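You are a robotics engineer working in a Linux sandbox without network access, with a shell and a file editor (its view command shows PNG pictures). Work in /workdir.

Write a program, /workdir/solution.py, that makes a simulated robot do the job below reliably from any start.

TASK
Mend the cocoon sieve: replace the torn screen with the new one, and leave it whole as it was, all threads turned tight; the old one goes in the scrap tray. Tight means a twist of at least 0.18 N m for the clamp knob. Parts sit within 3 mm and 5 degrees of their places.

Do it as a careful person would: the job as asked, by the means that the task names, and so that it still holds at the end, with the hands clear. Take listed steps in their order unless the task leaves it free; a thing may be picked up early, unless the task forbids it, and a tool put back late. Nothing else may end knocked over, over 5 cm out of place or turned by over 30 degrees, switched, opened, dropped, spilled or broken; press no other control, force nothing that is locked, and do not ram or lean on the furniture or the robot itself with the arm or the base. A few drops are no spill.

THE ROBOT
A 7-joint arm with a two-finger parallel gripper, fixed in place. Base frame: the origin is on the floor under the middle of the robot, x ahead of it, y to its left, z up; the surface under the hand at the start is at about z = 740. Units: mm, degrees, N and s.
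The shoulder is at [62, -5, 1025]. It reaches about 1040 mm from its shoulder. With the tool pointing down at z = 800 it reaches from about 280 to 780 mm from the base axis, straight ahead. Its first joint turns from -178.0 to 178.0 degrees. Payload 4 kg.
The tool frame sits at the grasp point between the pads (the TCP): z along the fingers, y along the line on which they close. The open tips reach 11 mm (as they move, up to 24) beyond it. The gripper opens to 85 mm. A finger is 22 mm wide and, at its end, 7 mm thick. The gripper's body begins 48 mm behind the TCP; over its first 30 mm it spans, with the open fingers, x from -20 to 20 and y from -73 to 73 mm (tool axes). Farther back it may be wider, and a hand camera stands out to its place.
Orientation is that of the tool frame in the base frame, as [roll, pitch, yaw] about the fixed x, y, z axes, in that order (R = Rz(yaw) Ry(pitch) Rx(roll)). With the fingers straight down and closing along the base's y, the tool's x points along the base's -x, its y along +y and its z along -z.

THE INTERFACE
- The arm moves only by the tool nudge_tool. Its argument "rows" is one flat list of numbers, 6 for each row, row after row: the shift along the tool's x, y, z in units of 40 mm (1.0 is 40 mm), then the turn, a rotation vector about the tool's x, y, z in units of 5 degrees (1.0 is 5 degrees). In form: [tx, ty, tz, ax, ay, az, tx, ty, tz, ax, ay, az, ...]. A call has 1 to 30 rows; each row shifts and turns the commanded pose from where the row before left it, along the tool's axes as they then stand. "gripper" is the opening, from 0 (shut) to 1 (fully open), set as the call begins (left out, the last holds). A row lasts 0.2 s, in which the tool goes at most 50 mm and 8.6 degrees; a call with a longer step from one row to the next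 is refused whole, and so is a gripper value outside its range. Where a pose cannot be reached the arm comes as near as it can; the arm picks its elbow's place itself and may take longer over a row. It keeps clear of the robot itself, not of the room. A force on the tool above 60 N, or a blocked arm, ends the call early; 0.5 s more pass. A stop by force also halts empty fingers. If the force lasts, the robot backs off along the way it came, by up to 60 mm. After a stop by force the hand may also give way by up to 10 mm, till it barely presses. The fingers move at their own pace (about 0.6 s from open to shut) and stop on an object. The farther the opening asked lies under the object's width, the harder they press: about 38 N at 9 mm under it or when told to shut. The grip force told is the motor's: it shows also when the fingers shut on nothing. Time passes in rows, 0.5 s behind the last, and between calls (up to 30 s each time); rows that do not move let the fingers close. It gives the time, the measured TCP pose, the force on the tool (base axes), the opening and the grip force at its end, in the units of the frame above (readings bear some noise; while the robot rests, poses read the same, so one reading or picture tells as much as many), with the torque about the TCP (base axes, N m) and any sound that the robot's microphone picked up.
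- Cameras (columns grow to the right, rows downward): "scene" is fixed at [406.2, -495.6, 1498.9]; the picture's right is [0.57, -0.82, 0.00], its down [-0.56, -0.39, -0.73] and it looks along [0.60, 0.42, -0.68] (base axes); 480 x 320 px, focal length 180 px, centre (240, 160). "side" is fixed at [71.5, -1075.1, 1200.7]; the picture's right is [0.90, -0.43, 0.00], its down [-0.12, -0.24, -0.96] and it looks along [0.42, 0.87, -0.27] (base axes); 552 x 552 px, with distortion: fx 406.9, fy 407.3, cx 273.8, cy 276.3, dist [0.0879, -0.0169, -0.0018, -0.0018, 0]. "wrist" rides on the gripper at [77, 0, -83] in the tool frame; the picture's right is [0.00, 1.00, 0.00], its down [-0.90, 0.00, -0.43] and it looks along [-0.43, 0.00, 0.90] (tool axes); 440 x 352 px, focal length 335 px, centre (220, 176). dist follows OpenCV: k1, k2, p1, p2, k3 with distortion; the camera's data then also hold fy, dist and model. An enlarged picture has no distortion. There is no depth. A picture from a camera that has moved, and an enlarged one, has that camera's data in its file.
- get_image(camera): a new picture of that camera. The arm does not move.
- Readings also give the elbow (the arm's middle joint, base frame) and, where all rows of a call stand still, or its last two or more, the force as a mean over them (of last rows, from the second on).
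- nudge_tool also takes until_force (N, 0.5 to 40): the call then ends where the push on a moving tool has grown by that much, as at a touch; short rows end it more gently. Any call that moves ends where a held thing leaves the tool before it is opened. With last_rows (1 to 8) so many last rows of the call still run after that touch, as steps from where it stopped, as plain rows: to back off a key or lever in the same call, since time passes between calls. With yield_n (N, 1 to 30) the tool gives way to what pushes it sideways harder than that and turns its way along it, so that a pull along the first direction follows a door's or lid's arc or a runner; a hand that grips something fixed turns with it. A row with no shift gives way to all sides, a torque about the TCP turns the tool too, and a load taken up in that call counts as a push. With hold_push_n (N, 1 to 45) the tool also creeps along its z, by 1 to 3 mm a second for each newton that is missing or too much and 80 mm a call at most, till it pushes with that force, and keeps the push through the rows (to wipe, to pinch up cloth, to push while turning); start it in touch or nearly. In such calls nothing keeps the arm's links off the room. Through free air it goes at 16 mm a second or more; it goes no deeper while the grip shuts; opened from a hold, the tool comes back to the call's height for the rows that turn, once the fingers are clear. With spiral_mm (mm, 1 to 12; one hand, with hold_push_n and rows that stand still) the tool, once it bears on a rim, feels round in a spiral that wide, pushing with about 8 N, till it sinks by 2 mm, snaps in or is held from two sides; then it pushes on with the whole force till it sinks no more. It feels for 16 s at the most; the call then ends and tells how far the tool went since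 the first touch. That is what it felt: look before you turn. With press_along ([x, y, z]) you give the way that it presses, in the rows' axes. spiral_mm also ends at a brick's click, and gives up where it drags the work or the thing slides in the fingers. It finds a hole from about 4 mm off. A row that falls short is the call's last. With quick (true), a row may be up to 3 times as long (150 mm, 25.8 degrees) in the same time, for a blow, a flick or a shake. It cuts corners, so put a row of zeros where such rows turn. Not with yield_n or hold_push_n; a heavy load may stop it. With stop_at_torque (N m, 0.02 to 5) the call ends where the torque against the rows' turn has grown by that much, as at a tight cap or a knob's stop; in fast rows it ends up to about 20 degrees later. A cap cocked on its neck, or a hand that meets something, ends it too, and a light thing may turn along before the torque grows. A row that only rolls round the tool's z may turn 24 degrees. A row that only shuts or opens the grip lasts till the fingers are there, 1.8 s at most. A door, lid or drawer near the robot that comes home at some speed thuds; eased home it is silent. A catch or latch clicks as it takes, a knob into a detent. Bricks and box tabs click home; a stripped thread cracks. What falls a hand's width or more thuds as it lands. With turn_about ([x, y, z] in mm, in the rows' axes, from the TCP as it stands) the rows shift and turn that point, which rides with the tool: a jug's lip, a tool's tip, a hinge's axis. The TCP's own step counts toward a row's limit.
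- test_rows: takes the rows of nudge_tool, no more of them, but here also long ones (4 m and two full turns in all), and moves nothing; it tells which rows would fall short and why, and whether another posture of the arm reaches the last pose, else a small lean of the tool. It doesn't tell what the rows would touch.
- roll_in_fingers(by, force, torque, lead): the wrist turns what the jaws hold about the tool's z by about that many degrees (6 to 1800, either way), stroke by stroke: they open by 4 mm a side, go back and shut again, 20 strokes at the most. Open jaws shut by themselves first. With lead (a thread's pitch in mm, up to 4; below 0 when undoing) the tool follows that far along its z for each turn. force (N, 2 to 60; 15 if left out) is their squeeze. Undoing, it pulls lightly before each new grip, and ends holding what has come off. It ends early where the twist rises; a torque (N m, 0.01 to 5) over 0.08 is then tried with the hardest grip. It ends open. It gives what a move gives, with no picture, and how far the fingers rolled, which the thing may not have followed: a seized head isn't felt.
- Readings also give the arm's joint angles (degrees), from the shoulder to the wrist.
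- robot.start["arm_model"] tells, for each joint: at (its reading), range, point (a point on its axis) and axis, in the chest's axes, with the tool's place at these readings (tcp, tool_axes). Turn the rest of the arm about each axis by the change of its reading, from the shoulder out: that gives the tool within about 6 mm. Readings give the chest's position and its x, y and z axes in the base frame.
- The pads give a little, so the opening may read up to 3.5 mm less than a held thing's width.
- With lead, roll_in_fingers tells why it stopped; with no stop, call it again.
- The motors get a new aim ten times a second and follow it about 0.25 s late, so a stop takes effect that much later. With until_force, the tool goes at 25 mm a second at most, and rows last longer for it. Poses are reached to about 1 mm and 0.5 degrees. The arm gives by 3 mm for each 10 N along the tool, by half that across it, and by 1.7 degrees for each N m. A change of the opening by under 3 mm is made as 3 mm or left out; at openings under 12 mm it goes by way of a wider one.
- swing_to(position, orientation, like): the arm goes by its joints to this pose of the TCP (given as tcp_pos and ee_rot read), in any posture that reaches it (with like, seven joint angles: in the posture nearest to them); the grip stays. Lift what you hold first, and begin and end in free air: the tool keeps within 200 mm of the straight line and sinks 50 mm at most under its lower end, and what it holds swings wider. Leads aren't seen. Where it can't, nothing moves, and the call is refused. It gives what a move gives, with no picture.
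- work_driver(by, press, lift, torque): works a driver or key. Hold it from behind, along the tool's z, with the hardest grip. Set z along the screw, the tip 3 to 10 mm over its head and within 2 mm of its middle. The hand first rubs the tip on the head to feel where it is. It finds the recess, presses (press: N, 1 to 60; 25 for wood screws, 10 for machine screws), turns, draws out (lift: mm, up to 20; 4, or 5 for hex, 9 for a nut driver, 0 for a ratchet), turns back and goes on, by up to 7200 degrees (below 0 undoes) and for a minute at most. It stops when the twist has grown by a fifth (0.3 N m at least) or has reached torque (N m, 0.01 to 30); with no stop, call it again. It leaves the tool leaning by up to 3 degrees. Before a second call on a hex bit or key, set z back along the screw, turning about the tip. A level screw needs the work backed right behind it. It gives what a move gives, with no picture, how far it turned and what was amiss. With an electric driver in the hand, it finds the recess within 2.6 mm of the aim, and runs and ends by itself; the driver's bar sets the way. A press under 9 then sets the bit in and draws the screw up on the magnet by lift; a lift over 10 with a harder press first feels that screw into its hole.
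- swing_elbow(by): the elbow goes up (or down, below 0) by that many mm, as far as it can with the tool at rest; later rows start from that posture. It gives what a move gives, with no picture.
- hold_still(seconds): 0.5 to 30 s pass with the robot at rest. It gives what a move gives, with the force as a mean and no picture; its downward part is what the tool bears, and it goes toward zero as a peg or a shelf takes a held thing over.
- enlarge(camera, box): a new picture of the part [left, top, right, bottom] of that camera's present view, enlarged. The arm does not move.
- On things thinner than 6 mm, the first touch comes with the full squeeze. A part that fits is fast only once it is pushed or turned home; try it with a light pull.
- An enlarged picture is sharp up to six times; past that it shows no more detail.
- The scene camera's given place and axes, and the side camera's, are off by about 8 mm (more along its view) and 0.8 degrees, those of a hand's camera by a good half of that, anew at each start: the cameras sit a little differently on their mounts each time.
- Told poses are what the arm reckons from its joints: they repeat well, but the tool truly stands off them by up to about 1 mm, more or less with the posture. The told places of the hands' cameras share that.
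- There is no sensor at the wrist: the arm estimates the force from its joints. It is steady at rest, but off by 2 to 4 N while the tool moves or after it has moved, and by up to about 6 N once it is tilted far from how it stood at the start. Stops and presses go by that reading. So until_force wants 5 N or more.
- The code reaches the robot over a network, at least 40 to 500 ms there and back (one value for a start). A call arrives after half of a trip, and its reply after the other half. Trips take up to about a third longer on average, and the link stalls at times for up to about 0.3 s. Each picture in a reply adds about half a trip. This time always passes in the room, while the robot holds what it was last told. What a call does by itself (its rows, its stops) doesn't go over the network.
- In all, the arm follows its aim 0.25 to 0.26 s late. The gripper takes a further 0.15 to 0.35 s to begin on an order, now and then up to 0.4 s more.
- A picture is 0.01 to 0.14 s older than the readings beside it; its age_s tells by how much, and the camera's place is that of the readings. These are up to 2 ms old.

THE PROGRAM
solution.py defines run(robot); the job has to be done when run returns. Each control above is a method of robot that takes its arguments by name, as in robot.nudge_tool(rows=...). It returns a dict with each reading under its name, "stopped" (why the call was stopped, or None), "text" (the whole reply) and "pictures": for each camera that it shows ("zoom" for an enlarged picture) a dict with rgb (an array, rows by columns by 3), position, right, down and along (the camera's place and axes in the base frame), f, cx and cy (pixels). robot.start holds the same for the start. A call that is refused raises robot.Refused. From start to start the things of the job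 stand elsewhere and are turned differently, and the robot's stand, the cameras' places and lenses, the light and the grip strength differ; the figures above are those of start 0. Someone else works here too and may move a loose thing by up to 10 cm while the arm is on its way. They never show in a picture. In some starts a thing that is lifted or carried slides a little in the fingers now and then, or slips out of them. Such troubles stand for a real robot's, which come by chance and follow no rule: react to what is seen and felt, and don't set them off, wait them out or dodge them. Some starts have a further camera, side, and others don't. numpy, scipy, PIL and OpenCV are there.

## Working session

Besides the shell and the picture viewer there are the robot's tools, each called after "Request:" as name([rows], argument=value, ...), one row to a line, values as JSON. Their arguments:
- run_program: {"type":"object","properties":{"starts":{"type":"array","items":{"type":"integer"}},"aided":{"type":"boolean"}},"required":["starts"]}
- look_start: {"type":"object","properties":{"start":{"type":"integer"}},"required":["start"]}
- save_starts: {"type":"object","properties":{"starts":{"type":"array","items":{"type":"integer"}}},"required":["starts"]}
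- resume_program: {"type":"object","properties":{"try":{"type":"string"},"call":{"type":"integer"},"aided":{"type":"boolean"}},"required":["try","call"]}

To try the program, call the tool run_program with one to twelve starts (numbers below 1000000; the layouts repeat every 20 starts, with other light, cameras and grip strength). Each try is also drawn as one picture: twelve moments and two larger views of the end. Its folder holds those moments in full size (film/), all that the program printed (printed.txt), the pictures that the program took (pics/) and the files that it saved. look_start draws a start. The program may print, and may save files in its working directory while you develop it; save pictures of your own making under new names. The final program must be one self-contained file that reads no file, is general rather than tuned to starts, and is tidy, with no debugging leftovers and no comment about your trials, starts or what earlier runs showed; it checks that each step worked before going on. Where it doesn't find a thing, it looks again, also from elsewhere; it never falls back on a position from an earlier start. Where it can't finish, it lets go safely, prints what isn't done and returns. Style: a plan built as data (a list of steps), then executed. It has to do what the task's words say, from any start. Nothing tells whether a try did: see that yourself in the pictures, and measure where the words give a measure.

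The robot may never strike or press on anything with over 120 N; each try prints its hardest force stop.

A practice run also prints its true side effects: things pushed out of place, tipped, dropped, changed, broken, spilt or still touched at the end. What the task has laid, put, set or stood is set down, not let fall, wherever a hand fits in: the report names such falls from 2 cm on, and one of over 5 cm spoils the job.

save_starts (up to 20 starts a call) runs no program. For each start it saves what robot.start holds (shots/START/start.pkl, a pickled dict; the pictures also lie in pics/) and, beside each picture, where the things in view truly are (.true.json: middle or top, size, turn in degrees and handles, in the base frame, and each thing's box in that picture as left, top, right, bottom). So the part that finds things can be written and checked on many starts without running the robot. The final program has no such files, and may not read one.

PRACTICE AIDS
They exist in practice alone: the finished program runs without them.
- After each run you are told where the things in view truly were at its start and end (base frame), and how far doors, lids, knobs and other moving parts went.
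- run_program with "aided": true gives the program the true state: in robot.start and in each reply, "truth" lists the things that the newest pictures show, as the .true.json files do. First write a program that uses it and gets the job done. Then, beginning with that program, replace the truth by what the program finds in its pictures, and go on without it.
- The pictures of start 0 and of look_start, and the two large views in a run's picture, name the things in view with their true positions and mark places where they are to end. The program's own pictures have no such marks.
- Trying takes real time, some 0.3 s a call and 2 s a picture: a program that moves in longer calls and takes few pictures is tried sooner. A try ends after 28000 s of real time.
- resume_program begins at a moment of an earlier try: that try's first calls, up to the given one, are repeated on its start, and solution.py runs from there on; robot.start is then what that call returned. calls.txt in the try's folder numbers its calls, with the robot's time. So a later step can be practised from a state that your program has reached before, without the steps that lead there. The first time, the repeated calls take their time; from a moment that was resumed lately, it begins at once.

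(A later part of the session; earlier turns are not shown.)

```bash
cd /workdir; cat src/g_job.py
```

```text
# ---------------------------------------------------------------- the job

PITCH, THREAD, STROKE = 1.0, 6.0, 320.0     # a knob's pitch and the length that it runs on its stud; one turn of the wrist
KNOB_OPENING = 40.0
TIGHT = 0.3                                 # N m
UPRIGHT, LEANS = (0,), (0, 20, 40, 55, 65)
TRIES = 4


class Job(Bench):
    """The steps of the repair. Each takes up the work from wherever a mishap left it."""

    # ---- gripping and letting go

    def close_on(self, tool, grasp, part):
        """From above a part, reach down and grip it."""
        self.arm.go(shift(0, 0, 20) @ tool, step=25)
        if self.arm.feel(tool) > 3:
            raise Trouble(f"the fingers met something on the way to the {part.name}")
        if abs(self.arm.grip(0) - grasp.thickness) > 4:
            raise Trouble(f"the fingers missed the {part.name}")

    def look_over(self, part, grasp):
        """Hover over a grasp, far enough back to see a screen's end, and see just where the part is."""
        back = 90 if grasp.thickness == WALL and not grasp.lean else 0
        self.travel(shift(0, 0, 70) @ self.place_of(part) @ grasp.tool @ shift(-back), gripper=grasp.opening / 85)
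        return self.locate(part)

    def take(self, part, grasp):
        """Go to a part, see where it is and grip it."""
        if grasp is None:
            raise Trouble(f"the {part.name} is out of reach")
        tool = self.look_over(part, grasp) @ grasp.tool
        self.close_on(tool, grasp, part)
        self.held, self.grasp = part, grasp
        self.in_hand = shift(*carry(inv(self.arm.pose), tool[:3, 3]) * [1, 0, 1]) @ inv(grasp.tool)

    def lift(self, height):
        part = self.held
        if self.arm.feel(shift(0, 0, height) @ self.arm.pose, step=5, force=8):
            raise Trouble(f"the {part.name} does not lift")
        if part in self.fitted:
            self.fitted.remove(part)
        self.loose.pop(part, None)

    def check_hold(self):
        """See just how the held part sits in the fingers."""
        part, view = self.held, self.look()
        give = np.array([4, 0.3, 0.1, 0, 0, 0] if part in KNOBS else [4, 0.3, 3, 0.02, 0.1, 0.1])
        pose, agreement = self.eye.fit(part, [view], view.tool @ self.in_hand, give, (16, 8, 4, 2, 1.5))
        slide = change_of(inv(view.tool @ self.in_hand) @ pose)
        if agreement < 0.55 or norm(slide[:3]) > 2.5:
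            raise Trouble(f"the {part.name} has slid in the fingers")
        self.in_hand = inv(view.tool) @ pose

    def beside(self, tool, forward, aside):
        """A pose from which the camera sees past the held screen what lies under the given one."""
        return self.arm.raised(tool @ shift(forward, aside * np.sign(self.in_hand[1, 3])), self.table + CLEAR)

    def let_go(self):
        self.arm.grip(self.grasp.opening)
        self.held = None
        self.arm.go(shift(0, 0, 30) @ self.arm.pose, step=15)

    def set_down(self, pose):
        """Lower the held part to this pose, till what is under it takes its weight."""
        part, tool = self.held, pose @ inv(self.in_hand)
        self.travel(shift(0, 0, 45) @ tool)
        if self.arm.feel(shift(0, 0, 3) @ tool, step=5) > 18:
            raise Trouble(f"something is in the way of the {part.name}")
        if not self.arm.reading["stopped"]:
            self.arm.feel(shift(0, 0, -1.5) @ tool, step=1, force=5)
        self.loose[part] = pose
        self.let_go()
        self.look_over(part, self.grasp)

    def park(self):
        """Lay the held part on the table. A knob leaves the large places to the screens that come after it."""
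        kept = {}
        if self.held in KNOBS and TORN in self.fitted:
            for part in (FRAME, YELLOW, GREEN):
                grasp, _ = self.best_grasp(wall_grasps(), self.seat(part))
                kept[part] = self.find_room(part, grasp, self.seat(part), kept)
        self.set_down(self.find_room(self.held, self.grasp, self.arm.pose @ self.in_hand, kept))

    def pick_up(self, part, leans, *goals):
        """Take a part from the table, in a grasp that will also do at its goal."""
        self.take(part, self.best_grasp(grasps_of(part, leans), self.loose[part], *goals)[0])
        self.lift(30)

    def fetch(self, part):
        """Move a part to where the upright hand can take it, unless it lies so already."""
        if self.best_grasp(grasps_of(part), self.loose[part], self.seat(part))[0] is None:
            self.pick_up(part, LEANS)
            self.park()

    # ---- the sieve as a whole

    def slide_sieve(self, way):
        """Draw the closed sieve along the table."""
        if np.any([footprint(shift(*share * way) @ self.pan, PAN.half, 0) & self.taken(self.loose, 0)
                   for share in np.linspace(0.25, 1, 4)]):
            raise Trouble("something lies in the sieve's way")
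        before = self.pan[:3, 3]
        self.take(FRAME, self.best_grasp(wall_grasps(), self.seat(FRAME))[0])
        self.held = None
        try:
            self.arm.go(shift(*way) @ self.arm.pose, step=5, until_force=25)
        finally:
            self.note(FRAME, self.arm.pose @ self.in_hand)
            self.let_go()
        self.look_over(FRAME, self.grasp)
        self.drawn = self.drawn + self.pan[:3, 3] - before

    def draw_in(self):
        """Draw the sieve nearer if the hand cannot stand upright over both knobs."""
        inward = self.arm.point(-1, self.arm.polar(self.pan[:3, 3])[1], 0) - self.arm.point(0, 0, 0)
        length = next(length for length in range(0, 500, 10) if all(
            self.arm.leeway(shift(*length * inward) @ self.seat(knob) @ knob_grasp(0).tool)[0] > 40 for knob in KNOBS))
        if length:
            self.slide_sieve(length * inward)

    def push_back(self):
        if norm(self.drawn) > 15:
            self.slide_sieve(-self.drawn)

    # ---- knobs

    def over_knob(self, knob, roll):
        """The tool's pose that grips a knob which is screwed home, with the wrist rolled so far."""
        seat = self.seat(knob)
        return seat @ knob_grasp(self.arm.polar(seat[:3, 3])[1] + roll - yaw_of(seat)).tool

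    def gauge(self, knob, roll):
        """See a knob on its stud from two sides. Returns the tool's pose that grips it, and its height over its seat."""
        views, seat = [], self.seat(knob)
        for one in (roll - 180 * np.sign(roll), roll):
            self.travel(shift(0, 0, 54) @ self.over_knob(knob, one), gripper=(2 * KNOB_R + 16) / 85)
            views.append(self.look())
        first = self.sight(knob, views[-1:], shift(0, 0, THREAD / 2) @ seat, give=LEVEL * [1, 1, 10, 0, 0, 0])
        pose, agreement = self.eye.fit(knob, views, seat if first is None else first, np.array([5, 5, 5, 0, 0, 0]), (14, 7, 3, 1.5))
        if agreement < 0.5:
            raise Trouble(f"the {knob.name} is not where it should be")
        offset = pose[:3, 3] - seat[:3, 3]
        return shift(*offset) @ self.over_knob(knob, roll), offset[2]

    def spin(self, angle, **options):
        """Turn the gripped knob stroke by stroke, following its thread. Returns why it stopped early, if it did."""
        count = int(np.ceil(abs(angle) / STROKE))
        for stroke in range(count):
            if stroke:
                self.arm.grip(KNOB_OPENING)
                self.arm.roll(-angle / count)
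                self.arm.grip(0)
            if stopped := self.arm.roll(angle / count, PITCH * angle / count / 360, **options):
                return stopped
        return None

    def unscrew(self, knob):
        """Undo a knob till it is seen to have run off its thread, and lay it on the table."""
        if knob in self.loose:
            return
        self.grasp = knob_grasp(0)
        for _ in range(TRIES):
            tool, rise = self.gauge(knob, -STROKE / 2)
            self.close_on(tool, self.grasp, knob)
            last = rise > THREAD - 2.5
            self.spin(-360 * max(THREAD + (1.5 if last else -0.7) - rise, 0.5) / PITCH)
            if last:
                break
            self.let_go()
        else:
            raise Trouble(f"the {knob.name} does not unscrew")
        self.held, self.in_hand = knob, inv(self.grasp.tool)
        self.lift(15)
        self.park()

    def screw_on(self, knob):
        if knob not in self.fitted:
            self.fetch(knob)
            self.pick_up(knob, UPRIGHT)
            top, tool = self.seat(FRAME), self.over_knob(knob, STROKE / 2)
            self.travel(hand(top[:3, 3] + [0, 0, 115], heading_of(tool)) @ shift(-8))
            self.locate(FRAME)
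            self.check_hold()
            tool = self.over_knob(knob, STROKE / 2) @ inv(self.in_hand @ self.grasp.tool)
            self.slip_on(tool, STUD_TOP - seat_height(FRAME), THREAD)
            self.fitted.append(knob)
            self.held = None
            self.spin(2 * STROKE)
            self.let_go()

    # ---- screens

    def slip_on(self, tool, tips, rest=0.0):
        """Lower the held part over the studs. It meets their tips and comes to rest so far above the tool's pose."""
        self.travel(shift(0, 0, tips + 12) @ tool)
        for height in (8, 5, 2.5):
            self.arm.go(shift(0, 0, tips + height) @ tool)
        if self.arm.feel(shift(0, 0, max(tips - 8, rest - 1)) @ tool, step=1.5, force=6) > 3:
            raise Trouble(f"the {self.held.name} does not go over the studs")
        if self.arm.feel(shift(0, 0, rest - 1.5) @ tool, step=4, force=8) > 4:
            raise Trouble(f"the {self.held.name} sticks on the studs")

    def take_off(self, part):
        self.take(part, self.best_grasp(wall_grasps(), self.seat(part))[0])
        self.lift(STUD_TOP + part.height - seat_height(part) + 8)

    def remove(self, part):
        """Lift the frame or a screen off the studs and lay it on the table."""
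        if part in self.fitted:
            self.take_off(part)
            self.park()

    def scrap(self, part):
        """Lay a screen in the scrap tray."""
        def place(end=0):
            return self.loose[TRAY] @ flat(0, 0, TRAY_FLOOR + part.height - TRAY.height, end)

        if part in self.fitted:
            self.take_off(part)
            if min(self.strain(place(end), self.grasp) for end in (0, 180)) == np.inf:
                self.park()
        if not self.held:
            if np.all(abs(carry(inv(place()), self.loose[part][:3, 3])[:2]) < 30):
                return
            self.pick_up(part, LEANS, same_way(place(), self.loose[part]))
        end = min((0, 180), key=lambda end: self.strain(place(end), self.grasp))
        self.travel(self.beside(place(end) @ self.grasp.tool, 70, 80))
        self.locate(TRAY)
        self.set_down(place(end))

    def put_on(self, part):
        """Lower a screen or the frame over the studs onto the sieve."""
        if part not in self.fitted:
            self.fetch(part)
            self.pick_up(part, UPRIGHT, self.seat(part))
            self.travel(self.beside(self.seat(part) @ self.grasp.tool, 5, 125))
            self.check_hold()
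            self.locate(self.top)
            self.slip_on(self.seat(part) @ inv(self.in_hand), STUD_TOP + part.height - seat_height(part))
            self.fitted.append(part)
            self.let_go()
        self.look_over(part, self.grasp)

    # ---- mishaps

    def is_seated(self, part):
        try:
            self.gauge(part, 90) if part in KNOBS else self.look_over(part, self.grasp)
        except Trouble:
            return False
        return True

    def free_hand(self):
        """Lay down what the hand still holds, or find out whether what it lost lies on its seat."""
        part = self.held
        if part is None:
            if self.arm.reading["grasp_force"] > 1:
                self.arm.grip(min(self.arm.opening + 16, 85))
        elif abs(self.arm.grip(0) - self.grasp.thickness) > 4:
            last = self.arm.pose @ self.in_hand
            self.held = None
            self.fitted = [other for other in self.fitted if other is not part]
            self.loose.pop(part, None)
            if norm((last - self.seat(part))[:2, 3]) < 15 and self.is_seated(part):
                self.fitted.append(part)
            else:
                self.loose[part] = last
        elif part in self.fitted or part in self.loose:
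            self.arm.feel(shift(0, 0, -1.5) @ self.place_of(part) @ inv(self.in_hand))
            self.let_go()
        else:
            self.arm.go(self.arm.raised(self.arm.pose, self.table + CLEAR), step=5, until_force=15)
            self.park()

    def attempt(self, step, *arguments):
        """Do a step. After a mishap, free the hand, look over the table and go at it again."""
        for count in range(TRIES):
            try:
                if count:
                    self.free_hand()
                    self.survey()
                step(self, *arguments)
                return True
            except Trouble as trouble:
                print(f"Trouble: {trouble}.")
        return False


PLAN = [
    (Job.survey,), (Job.touch_table,), (Job.calibrate,), (Job.draw_in,), (Job.fetch, NEW),
    (Job.unscrew, KNOBS[0]), (Job.unscrew, KNOBS[1]),
    (Job.remove, FRAME), (Job.remove, YELLOW), (Job.remove, GREEN), (Job.scrap, TORN),
    (Job.put_on, NEW), (Job.put_on, GREEN), (Job.put_on, YELLOW), (Job.put_on, FRAME),
    (Job.screw_on, KNOBS[0]), (Job.screw_on, KNOBS[1]), (Job.push_back,),
]
```

```bash
cd /workdir; cat src/b_parts.py src/e_grasp.py src/f_bench.py
```

```text
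# ---------------------------------------------------------------- the parts

TABLE = 740.0
BODY_X, BODY_Y, WALL = 80.0, 55.0, 8.0      # half length, half width and wall of a screen
LUG_X, LUG_Y = 104.0, 14.0
STUD_X, HOLE_R = 93.0, 3.75
STUD_TOP = 138.0                            # heights count from the table
PAN_TOP, PAN_WALL, PLATE_X, PLATE_Y = 44.0, 4.0, 107.0, 59.0
KNOB_R, KNOB_RIM = 14.0, 9.0                # radius and thickness of a knob's knurled disc
TRAY_X, TRAY_Y, TRAY_FLOOR = 135.0, 85.0, 4.0


def line(start, end, spacing=3.0):
    """Rows of x, y and the normal to the right of the way along a straight edge."""
    start, way = np.array(start, float), np.subtract(end, start)
    length = norm(way)
    along = np.linspace(1.5, length - 1.5, max(2, int(length / spacing)))[:, None]
    return np.c_[start + along * way / length, np.tile([way[1], -way[0]] / length, (len(along), 1))]


def circle(x, radius, count, outward=1.0):
    angle = np.linspace(0, 2 * np.pi, count, endpoint=False)
    ray = np.c_[np.cos(angle), np.sin(angle)]
    return np.c_[radius * ray + [x, 0], outward * ray]


def both_ends(*edges):
    half = np.vstack(edges)
    return np.vstack([half, -half])


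def box_edges(x, y, corner):
    return both_ends(line((x, corner - y), (x, y - corner)), line((x - corner, y), (corner - x, y)))


def inner_edges(wall):
    x, y = BODY_X - wall, BODY_Y - wall
    return both_ends(line((-x, y), (x, y)), line((x, y), (x, -y), 2))


def ring_edges(corner=6.0):
    return np.vstack([inner_edges(WALL), both_ends(
        line((BODY_X - corner, BODY_Y), (corner - BODY_X, BODY_Y)),
        line((BODY_X, corner - BODY_Y), (BODY_X, -LUG_Y), 2), line((BODY_X, LUG_Y), (BODY_X, BODY_Y - corner), 2),
        line((BODY_X, -LUG_Y), (LUG_X, -LUG_Y), 2), line((LUG_X, LUG_Y), (BODY_X, LUG_Y), 2),
        line((LUG_X, -LUG_Y), (LUG_X, LUG_Y), 2), circle(STUD_X, HOLE_R, 12, -1.0))])


@dataclass(frozen=True, eq=False)
class Part:
    name: str
    height: float
    tint: Callable          # how much a colour is the part's own, with the table as (1, 1, 1)
    contrast: float         # the least by which its tint stands out from what is round it
    edges: np.ndarray
    half: tuple
    least_score: float = 0.5    # the share of its outline that has to show in a look over the table


def ring(name, height, tint, contrast):
    return Part(name, height, tint, contrast, ring_edges(), (LUG_X, BODY_Y), 0.4)


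def knob(name):
    return Part(name, 15.0, red, 0.2, circle(0, KNOB_R, 48), (KNOB_R, KNOB_R))


def red(r, g, b):
    return r - np.maximum(g, b)


def dark(r, g, b):
    return 1 - np.minimum((r + g + b) / 3, 1.1)


FRAME = ring("clamp frame", 16.0, lambda r, g, b: np.minimum(np.minimum(r, g), b), 0.12)
YELLOW = ring("yellow screen", 22.0, lambda r, g, b: np.minimum(r, g) - b, 0.15)
GREEN = ring("green screen", 22.0, lambda r, g, b: g - np.maximum(r, b), 0.1)
TORN = ring("torn screen", 22.0, lambda r, g, b: b - r, 0.1)
NEW = ring("new screen", 22.0, lambda r, g, b: b - r, 0.15)
KNOBS = knob("first clamp knob"), knob("second clamp knob")
PAN = Part("sieve pan", PAN_TOP, lambda r, g, b: (r + g + b) / 3, 0.25, inner_edges(PAN_WALL), (PLATE_X, PLATE_Y))
TRAY = Part("scrap tray", 35.0, dark, 0.2, box_edges(TRAY_X, TRAY_Y, 15), (TRAY_X, TRAY_Y))
KNOB_PAIR = Part("sieve", 15.0, red, 0.3, both_ends(circle(STUD_X, KNOB_R, 32)), (PLATE_X, PLATE_Y), 0.56)
SCREENS = TORN, GREEN, YELLOW, FRAME        # as they are stacked, from the pan up


def seat_height(part):
    """Height over the table of a part's top face in the finished sieve."""
    count = {PAN: 0, NEW: 1, TORN: 1, GREEN: 2, YELLOW: 3}.get(part, 4)
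    return PAN_TOP + sum(one.height for one in SCREENS[:count]) + part.height * (part in (*KNOBS, KNOB_PAIR))


# ---------------------------------------------------------------- grasps

@dataclass(frozen=True, eq=False)
class Grasp:
    tool: np.ndarray        # the tool's pose in the part's frame
    thickness: float
    lean: float = 0.0

    @property
    def opening(self):
        return self.thickness + 16


def grasp_at(x, y, depth, heading, thickness, lean):
    """A pinch whose finger tips reach this deep under the top face, at x and y."""
    reach, slant = tip_reach(thickness), np.radians(lean)
    tips = hand([x, y, 11 * np.sin(slant) - depth], heading, lean)
    return Grasp(tips @ shift(0, 0, -reach), thickness, lean)


def wall_grasps(lean=0.0, along=18.0):
    """Pinches of a long wall. The camera then sees the nearer lug."""
    return [grasp_at(end * along, side * (BODY_Y - WALL / 2), 13.0, 90 - 90 * end, WALL, lean)
            for end in (1, -1) for side in (1, -1)]


def lug_grasps(lean):
    """Pinches of a lug and the short wall behind it."""
    thickness = LUG_X - BODY_X + WALL
    return [grasp_at(end * (LUG_X - thickness / 2), side * 8 * np.sin(np.radians(lean)), 13.5, side * 90, thickness, lean)
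            for end in (1, -1) for side in (1, -1)]


def knob_grasp(heading, lean=0.0):
    return grasp_at(0, 0, 12.0, heading, 2 * KNOB_R, lean)


def grasps_of(part, leans=(0,)):
    if part in KNOBS:
        return [knob_grasp(heading, lean) for heading in range(0, 360, 30) for lean in leans]
    return [grasp for lean in leans for grasp in wall_grasps(lean) + (lug_grasps(lean) if lean else [])]


@cache
def hand_points(opening):
    """Points all over the outside of the gripper, its camera and the wrist, in the tool's frame."""
    gap = opening / 2
    boxes = [(-11, 11, gap + 8, 0, 24), (-16, 16, gap + 26, -25, 0), (-20, 20, gap + 34, -60, -25),
             (-46, 46, 46, -190, -65), (-50, 50, 50, -350, -230), (55, 105, 25, -115, -60)]
    return np.vstack([grid(np.linspace(back, front, 3), np.linspace(-side, side, 5), np.linspace(top, end, 4))
                      .reshape(-1, 3) for back, front, side, top, end in boxes])


# ---------------------------------------------------------------- the bench

PLACES = grid(np.arange(150.0, 1150.0, 3.0), np.arange(-900.0, 600.0, 3.0))
ALL_YAWS = np.arange(0.0, 180.0, 3.0)
# distance, bearing, height and lean of the tool for a look over the whole table, and for a second one
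SURVEYS = ([(430, bearing, 480, 17) for bearing in (36, 2, -32, -66)]
           + [(560, bearing, 470, 29) for bearing in (-58, -32, -6, 20)],
           [(620, bearing, 430, 36) for bearing in (33, 7, -19, -45)]
           + [(440, bearing, 380, 10) for bearing in (-70, -45, -20, 5, 30)])
# how far a pose may be off, in its six ways
LEVEL = np.array([5, 5, 0.15, 0.02, 0.02, 3])
UNSURE = np.array([6, 6, 6, 0.5, 0.5, 3])
CLEAR = 205.0           # height over the table at which the hand and its load pass over everything


def footprint(pose, half, margin):
    local = carry(inv(pose), np.dstack([PLACES, np.zeros(PLACES.shape[:2])]))
    return (abs(local[..., 0]) < half[0] + margin) & (abs(local[..., 1]) < half[1] + margin)


def distances(places, pose):
    return norm(places - pose[:2, 3], axis=-1)


def same_way(pose, like):
    """The parts look the same end for end: of the two poses, the one that is turned like the other."""
    return pose @ turn("z", 180) if pose[:3, 0] @ like[:3, 0] < 0 else pose


class Bench:
    """What is known of the table and the things on it, and the looks that keep it true."""

    def __init__(self, robot):
        self.robot, self.arm, self.eye = robot, Arm(robot), Eye()
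        self.table = TABLE
        self.pan = None                             # the pan's pose, at the height of the table
        self.fitted = [*SCREENS, *KNOBS]            # what is on the studs
        self.loose = {NEW: None, TRAY: None}        # the poses of everything else
        self.bare = None                            # where the table showed bare
        self.drawn = np.zeros(3)                    # how far the sieve has been drawn from its place
        self.held = self.grasp = self.in_hand = None

    @property
    def top(self):
        """The uppermost layer of the sieve."""
        return max([PAN, *(part for part in self.fitted if part not in KNOBS)], key=seat_height)

    def seat(self, part):
        """A part's pose in the finished sieve."""
        along = STUD_X * (1 - 2 * KNOBS.index(part)) if part in KNOBS else 0
        return self.pan @ shift(along, 0, seat_height(part))

    def place_of(self, part):
        return self.loose[part] if part in self.loose else self.seat(part)

    def note(self, part, pose):
        if part in self.loose:
            self.loose[part] = flat(*pose[:3, 3], yaw_of(pose))
        else:
            self.pan = same_way(flat(*pose[:2, 3], self.table, yaw_of(pose)), np.eye(4) if self.pan is None else self.pan)

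    def travel(self, goal, **options):
        self.arm.travel(self.arm.raised(goal, 0), self.table + CLEAR, **options)

    def look(self):
        return View(self.eye, self.robot.get_image(camera="wrist")["pictures"]["wrist"], self.arm.opening)

    def sight(self, part, views, guess, radius=20, give=LEVEL):
        """The part's pose if it shows within the radius of the guess, else None."""
        axis = np.arange(-radius - norm(part.half) - 8, radius + norm(part.half) + 8, 2.0)
        places = grid(guess[0, 3] + axis, guess[1, 3] + axis)
        yaws = yaw_of(guess) + (np.zeros(1) if part in KNOBS else np.arange(-12, 13, 3))
        pose, _ = self.eye.spot(part, views, guess[2, 3], places, yaws, 1.0 * (distances(places, guess) > radius))
        pose, agreement = self.eye.fit(part, views, pose, give * [1, 1, 1, 1, 1, part not in KNOBS])
        return pose if agreement > 0.55 else None

    def locate(self, part):
        """See from here just where a part is."""
        view = self.look()
        if self.held:
            view.cover_part(self.held, view.tool @ self.in_hand)
        pose = self.sight(part, [view], self.place_of(part))
        if pose is None:
            raise Trouble(f"the {part.name} is not where it should be")
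        self.note(part, pose)
        return self.place_of(part)

    # ---- the whole table

    def sweep(self, stations):
        views = []
        for distance, bearing, height, lean in stations:
            self.travel(hand(self.arm.point(distance, bearing, self.table + height), bearing, lean), gripper=1.0)
            views.append(self.look())
        return views

    def survey(self):
        """Look over the table and find everything, each thing nearest to where it last was."""
        mark = KNOB_PAIR if set(KNOBS) <= set(self.fitted) else self.top
        self.arm.straighten(self.table + 480)
        views = []
        for stations in SURVEYS:
            views += self.sweep(stations)
            if self.bare is None:
                rgb, known = self.eye.plan_view(views, lambda view: view.rgb, PLACES, self.table)
                middle = distances(PLACES, shift(*self.arm.point(500, -20, 0))) < 280
                self.eye.table_colour = np.median(rgb[known & middle], 0).astype(np.float32)
            found, missing = {}, []
            for part, last in {mark: self.pan, **self.loose}.items():
                penalty = 0.0 if last is None else distances(PLACES, last) / 1000
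                for other, pose in found.items():
                    if other.half == part.half or part in KNOBS and other is mark:
                        penalty = penalty + footprint(pose, other.half, 0)
                height = self.table + (seat_height(mark) if part is mark else part.height)
                pose, score = self.eye.spot(part, views, height, PLACES, [0] if part in KNOBS else ALL_YAWS, penalty)
                if score < part.least_score:
                    missing.append(part.name)
                else:
                    found[part] = pose if last is None else same_way(pose, last)
            if not missing:
                break
        for part, pose in found.items():
            self.note(part, pose)
        self.map_table(views)
        if missing:
            raise Trouble("not found: " + ", ".join(missing))

    def map_table(self, views):
        """Mark where the table is bare: even, of its own colour, and all of a piece."""
        colours, known = self.eye.plan_view(views, View.colours, PLACES, self.table)
        colours = cv2.GaussianBlur(colours.astype(np.float32), (0, 0), 1.0)
        light = np.maximum(colours.mean(-1), 0.01)
        even = norm(np.gradient(light), axis=0) < 0.06
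        grey = np.ptp(colours, axis=-1) < 0.16 * light
        bare = (known & even & grey & (light > 0.6) & (light < 1.35)).astype(np.uint8)
        _, pieces, sizes, _ = cv2.connectedComponentsWithStats(bare, connectivity=4)
        self.bare = pieces == 1 + np.argmax(sizes[1:, cv2.CC_STAT_AREA])

    def touch_table(self):
        """Feel how high the table is."""
        grasp = knob_grasp(self.arm.polar(self.pan[:3, 3])[1] - yaw_of(self.pan))
        tool = self.find_room(KNOBS[0], grasp, self.pan) @ grasp.tool
        tool[2, 3] = self.table + tip_reach(0)
        self.travel(shift(0, 0, 40) @ tool, gripper=0.0)
        if not self.arm.feel(shift(0, 0, 4) @ tool, step=4) and not self.arm.feel(shift(0, 0, -25) @ tool, step=1):
            raise Trouble("the table was not felt")
        rise = shift(0, 0, self.arm.pose[2, 3] - tool[2, 3])
        self.table += rise[2, 3]
        self.pan = rise @ self.pan
        self.loose = {part: rise @ pose for part, pose in self.loose.items()}

    def calibrate(self):
        """Look at the sieve from all round to learn how the camera sits on the hand."""
        views, top = [], self.seat(FRAME)
        bearing = self.arm.polar(top[:3, 3])[1]
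        for roll, aside, height in ((-135, 50, 155), (-135, -50, 110), (-45, -50, 155), (-45, 50, 110),
                                    (45, 50, 155), (45, -50, 110), (135, -50, 155), (135, 50, 110)):
            self.travel(hand(top[:3, 3] + [0, 0, height], bearing + roll) @ shift(0.4 * height - 55, aside), gripper=1.0)
            views.append(self.look())
        for radius, give, needed in ((30, UNSURE, 4), (6, LEVEL, 6)):
            poses = {view: self.sight(FRAME, [view], top, radius, give) for view in views}
            poses = {view: pose for view, pose in poses.items() if pose is not None}
            if len(poses) < needed:
                raise Trouble("the clamp frame does not show from enough sides")
            top = self.eye.calibrate(list(poses), list(poses.values()), top[2, 3])
        self.note(FRAME, top)

    # ---- choosing

    def things(self):
        return {KNOB_PAIR: self.seat(KNOB_PAIR), **self.loose}

    def strain(self, pose, grasp):
        """How awkward a grasp is with the part at this pose; infinite if the hand cannot reach it or would hit something."""
        tool = pose @ grasp.tool
        spare, roll = min(np.multiply(self.arm.leeway(tool), (1, 2))), abs(self.arm.wrist_roll(tool))
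        if spare < 15:
            return np.inf
        points = carry(tool, np.vstack([np.zeros(3), hand_points(grasp.opening)]))
        for thing, place in self.things().items():
            local = carry(inv(place), points)
            over = np.all(abs(local[:, :2]) < np.add(thing.half, 10), 1)
            if not over[0] and np.any(over & (local[:, 2] < 10)):
                return np.inf
        return max(0, 90 - spare) + max(0, roll - 80) / 2 + 4 * max(0, roll - 150) + grasp.lean

    def best_grasp(self, grasps, *poses):
        """The grasp that is easiest at all of these poses, or None, and its strain."""
        strains = [sum(self.strain(pose, grasp) for pose in poses) for grasp in grasps]
        return grasps[np.argmin(strains)] if min(strains) < np.inf else None, min(strains)

    def taken(self, things, margin):
        return np.any([footprint(pose, thing.half, margin) for thing, pose in things.items()], 0)

    def find_room(self, part, grasp, near, kept=()):
        """A bare place close to a pose, where the part can be laid down in this grasp and picked up again."""
        square = np.dstack([grid(*[np.arange(-150.0, 151.0, 3.0)] * 2), np.zeros((101, 101))])
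        choices = []
        for margin, extra in ((22, 0), (12, 500)):
            taken = (~self.bare | self.taken(self.things() | dict(kept), 0.7 * margin)).astype(np.float32)
            for swing in np.arange(-180, 180, 15):
                yaw = yaw_of(near) + swing
                shape = np.all(abs(carry(turn("z", -yaw), square))[..., :2] < np.add(part.half, (10, margin)), -1)
                places = PLACES[::4, ::4][cv2.filter2D(taken, -1, shape.astype(np.float32))[::4, ::4] < 0.5]
                choices += [(way + abs(swing) + extra, *place, yaw) for way, place in zip(distances(places, near), places)]
        best = np.inf, None
        for cost, x, y, yaw in sorted(choices):
            if cost > best[0]:
                break
            pose = flat(x, y, self.table + part.height, yaw)
            cost += 3 * self.strain(pose, grasp)
            if grasp.lean and cost < best[0]:
                cost += 3 * self.best_grasp(grasps_of(part), pose, self.seat(part))[1]
            if cost < best[0]:
                best = cost, pose
        if best[1] is None:
            raise Trouble(f"there is no room for the {part.name}")
        return best[1]
```

```bash
cd /workdir; cat src/c_eye.py; cat dev/tail.py dev/build.py dev/lg.py dev/edit.py
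```

```text
# ---------------------------------------------------------------- seeing

MOUNT = shift(77.0, 0.0, -82.6) @ turn("y", -25.5) @ turn("z", 90)     # the wrist camera, as told


def tip_reach(opening):
    """How far the finger tips stand beyond the TCP."""
    return np.interp(opening, [0, 25, 45, 65, 85], [24.0, 23.5, 21.5, 17.5, 11.0])


class View:
    """A picture of the wrist camera, with the pose of the tool that it was taken from."""

    def __init__(self, eye, picture, opening):
        self.eye, self.opening = eye, opening
        self.rgb = np.asarray(picture["rgb"], np.float32)
        self.focal, self.centre = picture["f"], np.array([picture["cx"], picture["cy"]]) - 0.5
        told = shift(*picture["position"])
        told[:3, :3] = Rotation.from_matrix(np.c_[picture["right"], picture["down"], picture["along"]]).as_matrix()
        self.tool = told @ inv(MOUNT)
        self.mask_fingers()

    def mask_fingers(self):
        self.open = np.ones(self.rgb.shape[:2], np.uint8)
        gap, tip = self.opening / 2 - 3, tip_reach(self.opening) + 4
        finger = np.array([(x, y, z) for x in (-15, 15) for y, z in
                           ((gap, tip), (gap + 14, tip), (gap + 28, -12), (gap, -30))])
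        knuckle = np.array([(x, y, z) for x in (-20, 20) for y, z in
                            ((gap, -15), (gap + 30, -15), (76, -48), (0, -48))])
        for side in (-1, 1):
            for piece in (finger, knuckle):
                self.cover(carry(self.tool, piece * [1, side, 1]))

    @property
    def camera(self):
        return self.tool @ self.eye.mount

    def project(self, points, camera=None):
        local = carry(inv(self.camera if camera is None else camera), points)
        return self.centre + self.focal * local[..., :2] / np.maximum(local[..., 2:], 5.0)

    def cover(self, corners):
        """Rule out what lies behind a convex body."""
        hull = cv2.convexHull(np.clip(self.project(corners), -2e4, 2e4).astype(np.int32))
        cv2.fillConvexPoly(self.open, hull, 0)

    def cover_part(self, part, pose):
        for x, y in ((BODY_X, BODY_Y), (LUG_X, LUG_Y)) if part not in KNOBS else (part.half,):
            self.cover(carry(pose, grid([-x - 1, x + 1], [-y - 1, y + 1], [0, -part.height]).reshape(-1, 3)))

    def colours(self):
        return self.rgb / self.eye.table_colour

    def tint(self, part):
        return part.tint(*np.moveaxis(self.colours(), -1, 0)).astype(np.float32)

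    def sample(self, image, pixels):
        """The image at these pixels, and which of them can be seen."""
        pixels = np.clip(pixels, -1e4, 1e4).astype(np.float32)
        return (cv2.remap(image, pixels, None, cv2.INTER_LINEAR, borderMode=cv2.BORDER_REPLICATE),
                cv2.remap(self.open, pixels, None, cv2.INTER_NEAREST) > 0)


@dataclass
class Edges:
    """Points of a part's outline, and where a view shows them."""
    view: View
    points: np.ndarray
    pixels: np.ndarray
    normals: np.ndarray
    weights: np.ndarray     # how much each point says about the part's x and y
    sought: np.ndarray      # the same, summed over all points in view

    def misses(self, pose, camera=None):
        shown = self.view.project(carry(pose, self.points), camera)
        return np.sum((shown - self.pixels) * self.normals, 1)


def trace(view, image, pose, points, outward, span, least):
    """Seek the steepest fall of the image across each point's edge, within span pixels."""
    at = view.project(carry(pose, points))
    tangent = view.project(carry(pose, points + np.cross([0, 0, 1], outward))) - at
    tangent /= norm(tangent, axis=1, keepdims=True) + 1e-9
    normal = tangent[:, ::-1] * [1, -1]
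    normal *= np.sign(np.sum(normal * (view.project(carry(pose, points + outward)) - at), 1))[:, None]
    steps = np.arange(-np.ceil(span) - 1.5, np.ceil(span) + 1.6, 0.5)
    profile, seen = 0, True
    for aside in (-1, 0, 1):
        values, shown = view.sample(image, (at + aside * tangent)[:, None] + steps[:, None] * normal[:, None])
        profile, seen = profile + values / 3, seen & shown.all(1)
    fall, steps = profile[:, :-4] - profile[:, 4:], steps[2:-2]
    best = 1 + np.argmax((fall * (1 - 0.4 * (steps / (span + 0.5)) ** 2))[:, 1:-1], 1)
    before, peak, after = (fall[np.arange(len(best)), best + k] for k in (-1, 0, 1))
    offset = steps[best] + 0.25 * np.clip((after - before) / np.maximum(2 * peak - before - after, 1e-6), -1, 1)
    good = seen & (peak > least)
    weights = outward[:, :2] ** 2
    return Edges(view, points[good], (at + offset[:, None] * normal)[good], normal[good],
                 weights[good], weights[seen].sum(0))


def trace_part(view, part, pose, span):
    """Trace a part's top face, but for edges that a sliver of its side blurs, or else its silhouette."""
    points, outward = (np.pad(half, ((0, 0), (0, 1))) for half in np.hsplit(part.edges, 2))
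    ray = carry(inv(pose), view.camera[:3, 3]) - points
    side = np.sum(ray * outward, 1) * part.height * view.focal / np.sum(ray * ray, 1)
    image, clear = view.tint(part), side > min(span, 3) + 1
    if part in KNOBS:
        points[side > 0, 2] = -KNOB_RIM
        image, clear = image / (view.colours()[..., 0] + 0.1), np.isfinite(side)
    elif part is TRAY:
        points[side > 0, 2] = -part.height
        clear = np.isfinite(side)
    elif part is FRAME:         # the white frame does not stand out from the mesh within it
        clear |= (side < 0.5) & (np.sum(points * outward, 1) > 0)
    elif part is not PAN:       # the pan's rim stands out from its shaded walls alone
        clear |= side < 0.5
    return trace(view, image, pose, points[clear], outward[clear], span, 0.25 * part.contrast)


def softened(misses, scale=0.5):
    """Residuals whose squares sum to a loss that shrugs off outliers."""
    return np.sign(misses) * np.sqrt(np.log1p((misses / scale) ** 2))


class Eye:
    """Finds parts in wrist pictures."""

    def __init__(self):
        self.mount = MOUNT
        self.table_colour = np.full(3, 150, np.float32)

    def plan_view(self, views, image_of, places, height):
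        """The pictures laid onto a level plane: the mean image at these places, and where it is known."""
        points = np.dstack([places, np.full(places.shape[:2], height)])
        total, weight = 0, 0
        for view in views:
            values, seen = view.sample(image_of(view), view.project(points))
            share = seen / np.sum((points - view.camera[:3, 3]) ** 2, -1) ** 3 * 1e16
            total, weight = total + np.atleast_3d(values) * share[..., None], weight + share
        return np.squeeze(total / np.maximum(weight, 1e-9)[..., None]), weight > 0

    def spot(self, part, views, height, places, yaws, penalty=0.0):
        """Search these places and yaws. Returns the best pose and the share of its outline that shows."""
        cell = places[1, 0, 0] - places[0, 0, 0]
        image, known = self.plan_view(views, lambda view: view.tint(part), places, height)
        image = cv2.GaussianBlur(image.astype(np.float32), (0, 0), 1.5 / cell)
        known = cv2.erode(known.astype(np.uint8), np.ones((5, 5), np.uint8))
        slope = [known * 6 / cell * one for one in np.gradient(image)]
        middle = int(norm(part.half) / cell) + 2
        best = -np.inf, None, 0.0
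        for yaw in yaws:
            axes = turn("z", yaw)[:2, :2]
            cells = tuple(np.round(part.edges[:, :2] @ axes.T / cell).astype(int).T + middle)
            score = 0
            for axis, normals in zip(axes.T, part.edges[:, 2:].T):
                outline = np.zeros((2 * middle + 1,) * 2, np.float32)
                np.add.at(outline, cells, -normals / abs(part.edges[:, 2:]).sum())
                step = np.clip((axis[0] * slope[0] + axis[1] * slope[1]) / part.contrast, -1, 1)
                score = score + cv2.filter2D(step.astype(np.float32), -1, outline, borderType=cv2.BORDER_CONSTANT)
            score = cv2.GaussianBlur(score, (0, 0), 0.7)
            merit = score - penalty
            if merit.max() > best[0]:
                at = np.unravel_index(merit.argmax(), merit.shape)
                best = merit[at], flat(*places[at], height, yaw), score[at]
        return best[1:]

    def fit(self, part, views, pose, give, spans=(7, 4, 2, 1.5)):
        """Refine a pose by the edges. give is how far it may be off in each of its six ways.

        Returns the pose and the share of the outline in view that agrees with it,
        lengthwise or across, whichever is less.
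        """
        change = np.zeros(6)
        for span in spans:
            found = [trace_part(view, part, pose @ nudged(change * give), span) for view in views]

            def residuals(trial):
                placed = pose @ nudged(trial * give)
                return np.concatenate([softened(edges.misses(placed), span / 3) for edges in found] + [trial])

            change = least_squares(residuals, change, x_scale=1 / np.maximum(give, 0.05), max_nfev=15).x
        pose = pose @ nudged(change * give)
        agreeing = sum(edges.weights[abs(edges.misses(pose)) < 1.0].sum(0) for edges in found)
        return pose, min(agreeing / np.maximum(sum(edges.sought for edges in found), len(part.edges) / 40))

    def calibrate(self, views, poses, height):
        """Work out the camera's true mount from views all round the clamp frame.

        poses holds the frame's pose as each view shows it alone. Returns its true pose.
        """
        give = np.r_[5, 5, 5, 0.5, 0.5, 0.5, 20, 20, 0.3, 0, 0, 5, np.tile([0.3, 0.3, 0.3, 0.04, 0.04, 0.04], len(views))]
        first = flat(*poses[0][:2, 3], height, yaw_of(poses[0]))
        found = [trace_part(view, FRAME, pose, 1.5) for view, pose in zip(views, poses)]

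        def residuals(trial):
            mount, frame, *slack = map(nudged, (trial * give).reshape(-1, 6))
            return np.concatenate([
                softened(edges.misses(first @ frame, edges.view.tool @ play @ MOUNT @ mount), scale) * 0.6
                for edges, play in zip(found, slack)] + [trial])

        change = np.zeros(len(give))
        for scale in (30.0, 3.0, 0.5):
            change = least_squares(residuals, change, max_nfev=25).x
        mount, frame = (change * give).reshape(-1, 6)[:2]
        self.mount = MOUNT @ nudged(mount)
        return first @ nudged(frame)



# ================= development harness
import pickle, time as _time, traceback, base64, zlib, sys as _sys
np.set_printoptions(precision=2, suppress=True, linewidth=250)
PARTS = {p.name: p for p in (FRAME, YELLOW, GREEN, TORN, NEW, TRAY, PAN, KNOB_PAIR, *KNOBS)}
class _P(pickle.Pickler):
    def persistent_id(s, o):
        return o.name if isinstance(o, Part) else ('G', o.tool.tolist(), float(o.thickness), float(o.lean)) if isinstance(o, Grasp) else None
class _U(pickle.Unpickler):
    def persistent_load(s, n): return PARTS[n] if isinstance(n, str) else Grasp(np.array(n[1]), *n[2:])
def _dump(o):
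    import io; f = io.BytesIO(); _P(f).dump(o); return zlib.compress(f.getvalue())
def _load(b):
    import io; return _U(io.BytesIO(zlib.decompress(b))).load()
LOG = []
def log(*a):
    LOG.append(' '.join(str(x) for x in a))
def _callers():
    f = _sys._getframe(2); out = []
    while f:
        if isinstance(f.f_locals.get('self'), Job) and f.f_code.co_name not in ('g', 'attempt'): out.append(f.f_code.co_name)
        f = f.f_back
    return '<'.join(out[:4])
_ti = Exception.__init__
def _tinit(self, *a): _ti(self, *a); log('!!!! TROUBLE', *a)
Trouble.__init__ = _tinit
class Spy:
    def __init__(s, robot):
        s._r = robot; s.start = robot.start; s.Refused = robot.Refused; s.n = 0; s.meta = []; s.truth = {}; s.job = None
    def __getattr__(s, name):
        def call(**kw):
            r = getattr(s._r, name)(**kw); s.n += 1
            k = dict(kw)
            if 'rows' in k:
                rows = np.reshape(k.pop('rows'), (-1, 6)); k['n'] = len(rows); k['sum'] = (rows.sum(0) * [40, 40, 40, 5, 5, 5]).round(1).tolist()
            if 'gripper' in k: k['gripper'] = round(float(k['gripper']) * 85)
            k = {a: (round(float(b), 2) if isinstance(b, (float, np.floating)) else b) for a, b in k.items()}
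            if r.get('pictures'):
                j = s.job
                s.meta.append(dict(n=s.n, tag=_callers(), kw=kw, opening=j.arm.opening, truth=r.get('truth'), held=j.held.name if j.held else None, in_hand=j.in_hand, pan=j.pan, table=j.table, mount=j.eye.mount, colour=j.eye.table_colour, stack=[p.name for p in j.fitted], loose={p.name: v for p, v in j.loose.items()}))
                tr = []
                for t in r.get('truth') or []:
                    if 'centre' in t and any(w in t['name'] for w in ('screen', 'clamp', 'pan', 'tray')):
                        v = (t['name'], *t['centre'], t['yaw'], t.get('tilt'))
                        if v not in s.truth: s.truth[v] = 1; tr.append(' '.join(str(x) for x in v))
                log(f'#{s.n} pic{len(s.meta) - 1}', _callers(), k if name != 'get_image' else '', ('TRUTH ' + '; '.join(tr)) if tr else '')
            elif 'tcp_pos' in r:
                extra = [x[:160] for x in r['text'].split('\n') if not x.startswith(('time', 'tcp_pos', 'ee_rot', 'force:', 'moment', 'width', 'grasp_f', 'joint', 'elbow', 'chest', 'mean force', 'stopped in row'))]
                log(f'#{s.n} t{r["time"]}', _callers(), name if name != 'nudge_tool' else '', k, r['tcp_pos'], r['ee_rot'], 'F', r['force'], 'M', r['moment'], 'w', r['width'], 'J', [round(x) for x in r['joint angles']], ('STOP ' + r['stopped'][:90]) if r['stopped'] else '', extra or '')
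            else: log(f'#{s.n}', name, k, r['text'][:300])
            return r
        return call
def _wrap(cls, name, fmt):
    f = getattr(cls, name)
    def g(self, *a, **k):
        r = f(self, *a, **k); log('     ', name, fmt(self, a, r)); return r
    g.__name__ = name
    setattr(cls, name, g)
def _pp(p): return 'None' if p is None else f'{p[:3, 3]} yaw {yaw_of(p):.2f} tilt {change_of(inv(flat(0, 0, 0, yaw_of(p))) @ p)[3:5]}'
_wrap(Eye, 'fit', lambda s, a, r: f'{a[0].name} {_pp(r[0])} q {r[1]:.2f}')
_wrap(Eye, 'spot', lambda s, a, r: f'{a[0].name} {_pp(r[0])} s {r[1]:.2f}')
_wrap(Eye, 'calibrate', lambda s, a, r: f'{_pp(r)} mount {change_of(inv(MOUNT) @ s.mount)}')
_wrap(Job, 'check_hold', lambda s, a, r: f'slid {change_of(s.grasp.tool @ s.in_hand)}' if s.held else '')
_wrap(Job, 'gauge', lambda s, a, r: f'rise {r[1]:.2f}')
_go = Arm.try_go
def _tg(self, *goals, **k):
    r = _go(self, *goals, **k); e = self.pose[:3, 3] - goals[-1][:3, 3]
    if 'slip_on' in _callers2(): log('      err', e, change_of(self.pose @ inv(goals[-1]))[3:])
    return r
def _callers2():
    f = _sys._getframe(1); out = []
    while f: out.append(f.f_code.co_name); f = f.f_back
    return out
Arm.try_go = _tg
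SKIP = ('robot', 'arm', 'eye', 'survey_views')
def _state(job): return _dump(({k: v for k, v in vars(job).items() if k not in SKIP}, vars(job.eye)))
def _finish(spy, states):
    open('log.txt', 'w').write('\n'.join(LOG) + '\n')
    pickle.dump(dict(meta=spy.meta, states=states), open('meta.pkl', 'wb'))
def run(robot):
    if 'arm_model' not in robot.start: robot.start['arm_model'] = ARM_MODEL
    spy = Spy(robot); job = spy.job = Job(spy); states = {}; first = 0
    if RESUME:
        first, blob = RESUME; a, b = _load(base64.b64decode(blob)); vars(job).update(a); vars(job.eye).update(b)
    try:
        if 'experiment' in globals(): return experiment(job, first)
        for i, (step, *args) in enumerate(PLAN):
            if i < first: continue
            if i >= LAST: break
            states[i] = (spy.n, _state(job)); log(f'==== step {i} after call {spy.n}', step.__name__, [getattr(a, 'name', a) for a in args])
            if not job.attempt(step, *args): raise Trouble('gave up at step %d' % i)
            states[i + 1] = (spy.n, _state(job))
            if 'after' in globals(): after(job, i)
        print('DONE')
    except Exception as e:
        log(traceback.format_exc()); print('FAILED', repr(e)[:200])
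    finally:
        _finish(spy, states)
import sys,glob,pickle,base64,argparse
ap=argparse.ArgumentParser();ap.add_argument('--resume');ap.add_argument('--step',type=int);ap.add_argument('--last',type=int,default=999);ap.add_argument('--extra');ap.add_argument('--final',action='store_true')
a=ap.parse_args()
src=''.join(open(f).read() for f in sorted(glob.glob('/workdir/src/*.py')))
if not a.final:
    res=None
    if a.resume:
        n,blob=pickle.load(open(f'/workdir/runs/{a.resume}/meta.pkl','rb'))['states'][a.step]
        res=(a.step,base64.b64encode(blob).decode());print('resume at call (within that try)',n)
    am=pickle.load(open('/workdir/shots/0/start.pkl','rb'))['arm_model']
    import numpy as np; src+='\nARM_MODEL='+repr({k:np.asarray(v).tolist() for k,v in am.items()})
    src+=f'\nRESUME={res!r}\nLAST={a.last}\n'+open('/workdir/dev/tail.py').read()
    if a.extra: src+=open(a.extra).read()
open('/workdir/solution.py','w').write(src);compile(src,'solution.py','exec')
import sys,re
# compact log: run, regex for lines, optional step range
def short(l):
    l=re.sub(r"\{|\}|'|\[|\]|,",'',l); l=re.sub(r' J (-?\d+ ){6}-?\d+',lambda m:m[0] if 'J' in sys.argv[4:] else '',l); l=re.sub(r'(\w+)<\S+',r'\1',l); l=re.sub(r'TRUTH.*',lambda m:m[0] if 'T' in sys.argv[4:] else '',l)
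    l=re.sub(r' t\d+\.\d+',lambda m:m[0] if 't' in sys.argv[4:] else '',l); l=re.sub(r'tilt \S+ +\S+ ','',l) if 'tilt' not in sys.argv[4:] else l
    l=l.replace('until_force:','uf').replace('gripper:','g').replace('sum:','').replace('n: ','n').replace('0.0 ','0 ').replace('-0 ','0 ')
    return re.sub(r' +',' ',l).strip()[:260]
a,b=(int(x) for x in sys.argv[3].split('-'))
n=0
for l in open(f'/workdir/runs/{sys.argv[1]}/log.txt'):
    m=re.match(r'#(\d+)',l)
    if m: n=int(m[1])
    if a<=n<=b and re.search(sys.argv[2],l): print(short(l))

def sub(path,a,b):
    s=open(path).read(); assert a in s,(path,a); open(path,'w').write(s.replace(a,b))
def between(path,a,b,new):
    s=open(path).read(); i=s.index(a); j=s.index(b,i) if b else len(s); open(path,'w').write(s[:i]+new+s[j:])
H,P,C,A,G,B,J=['/workdir/src/'+f+'.py' for f in 'a_head b_parts c_eye d_arm e_grasp f_bench g_job'.split()]
```

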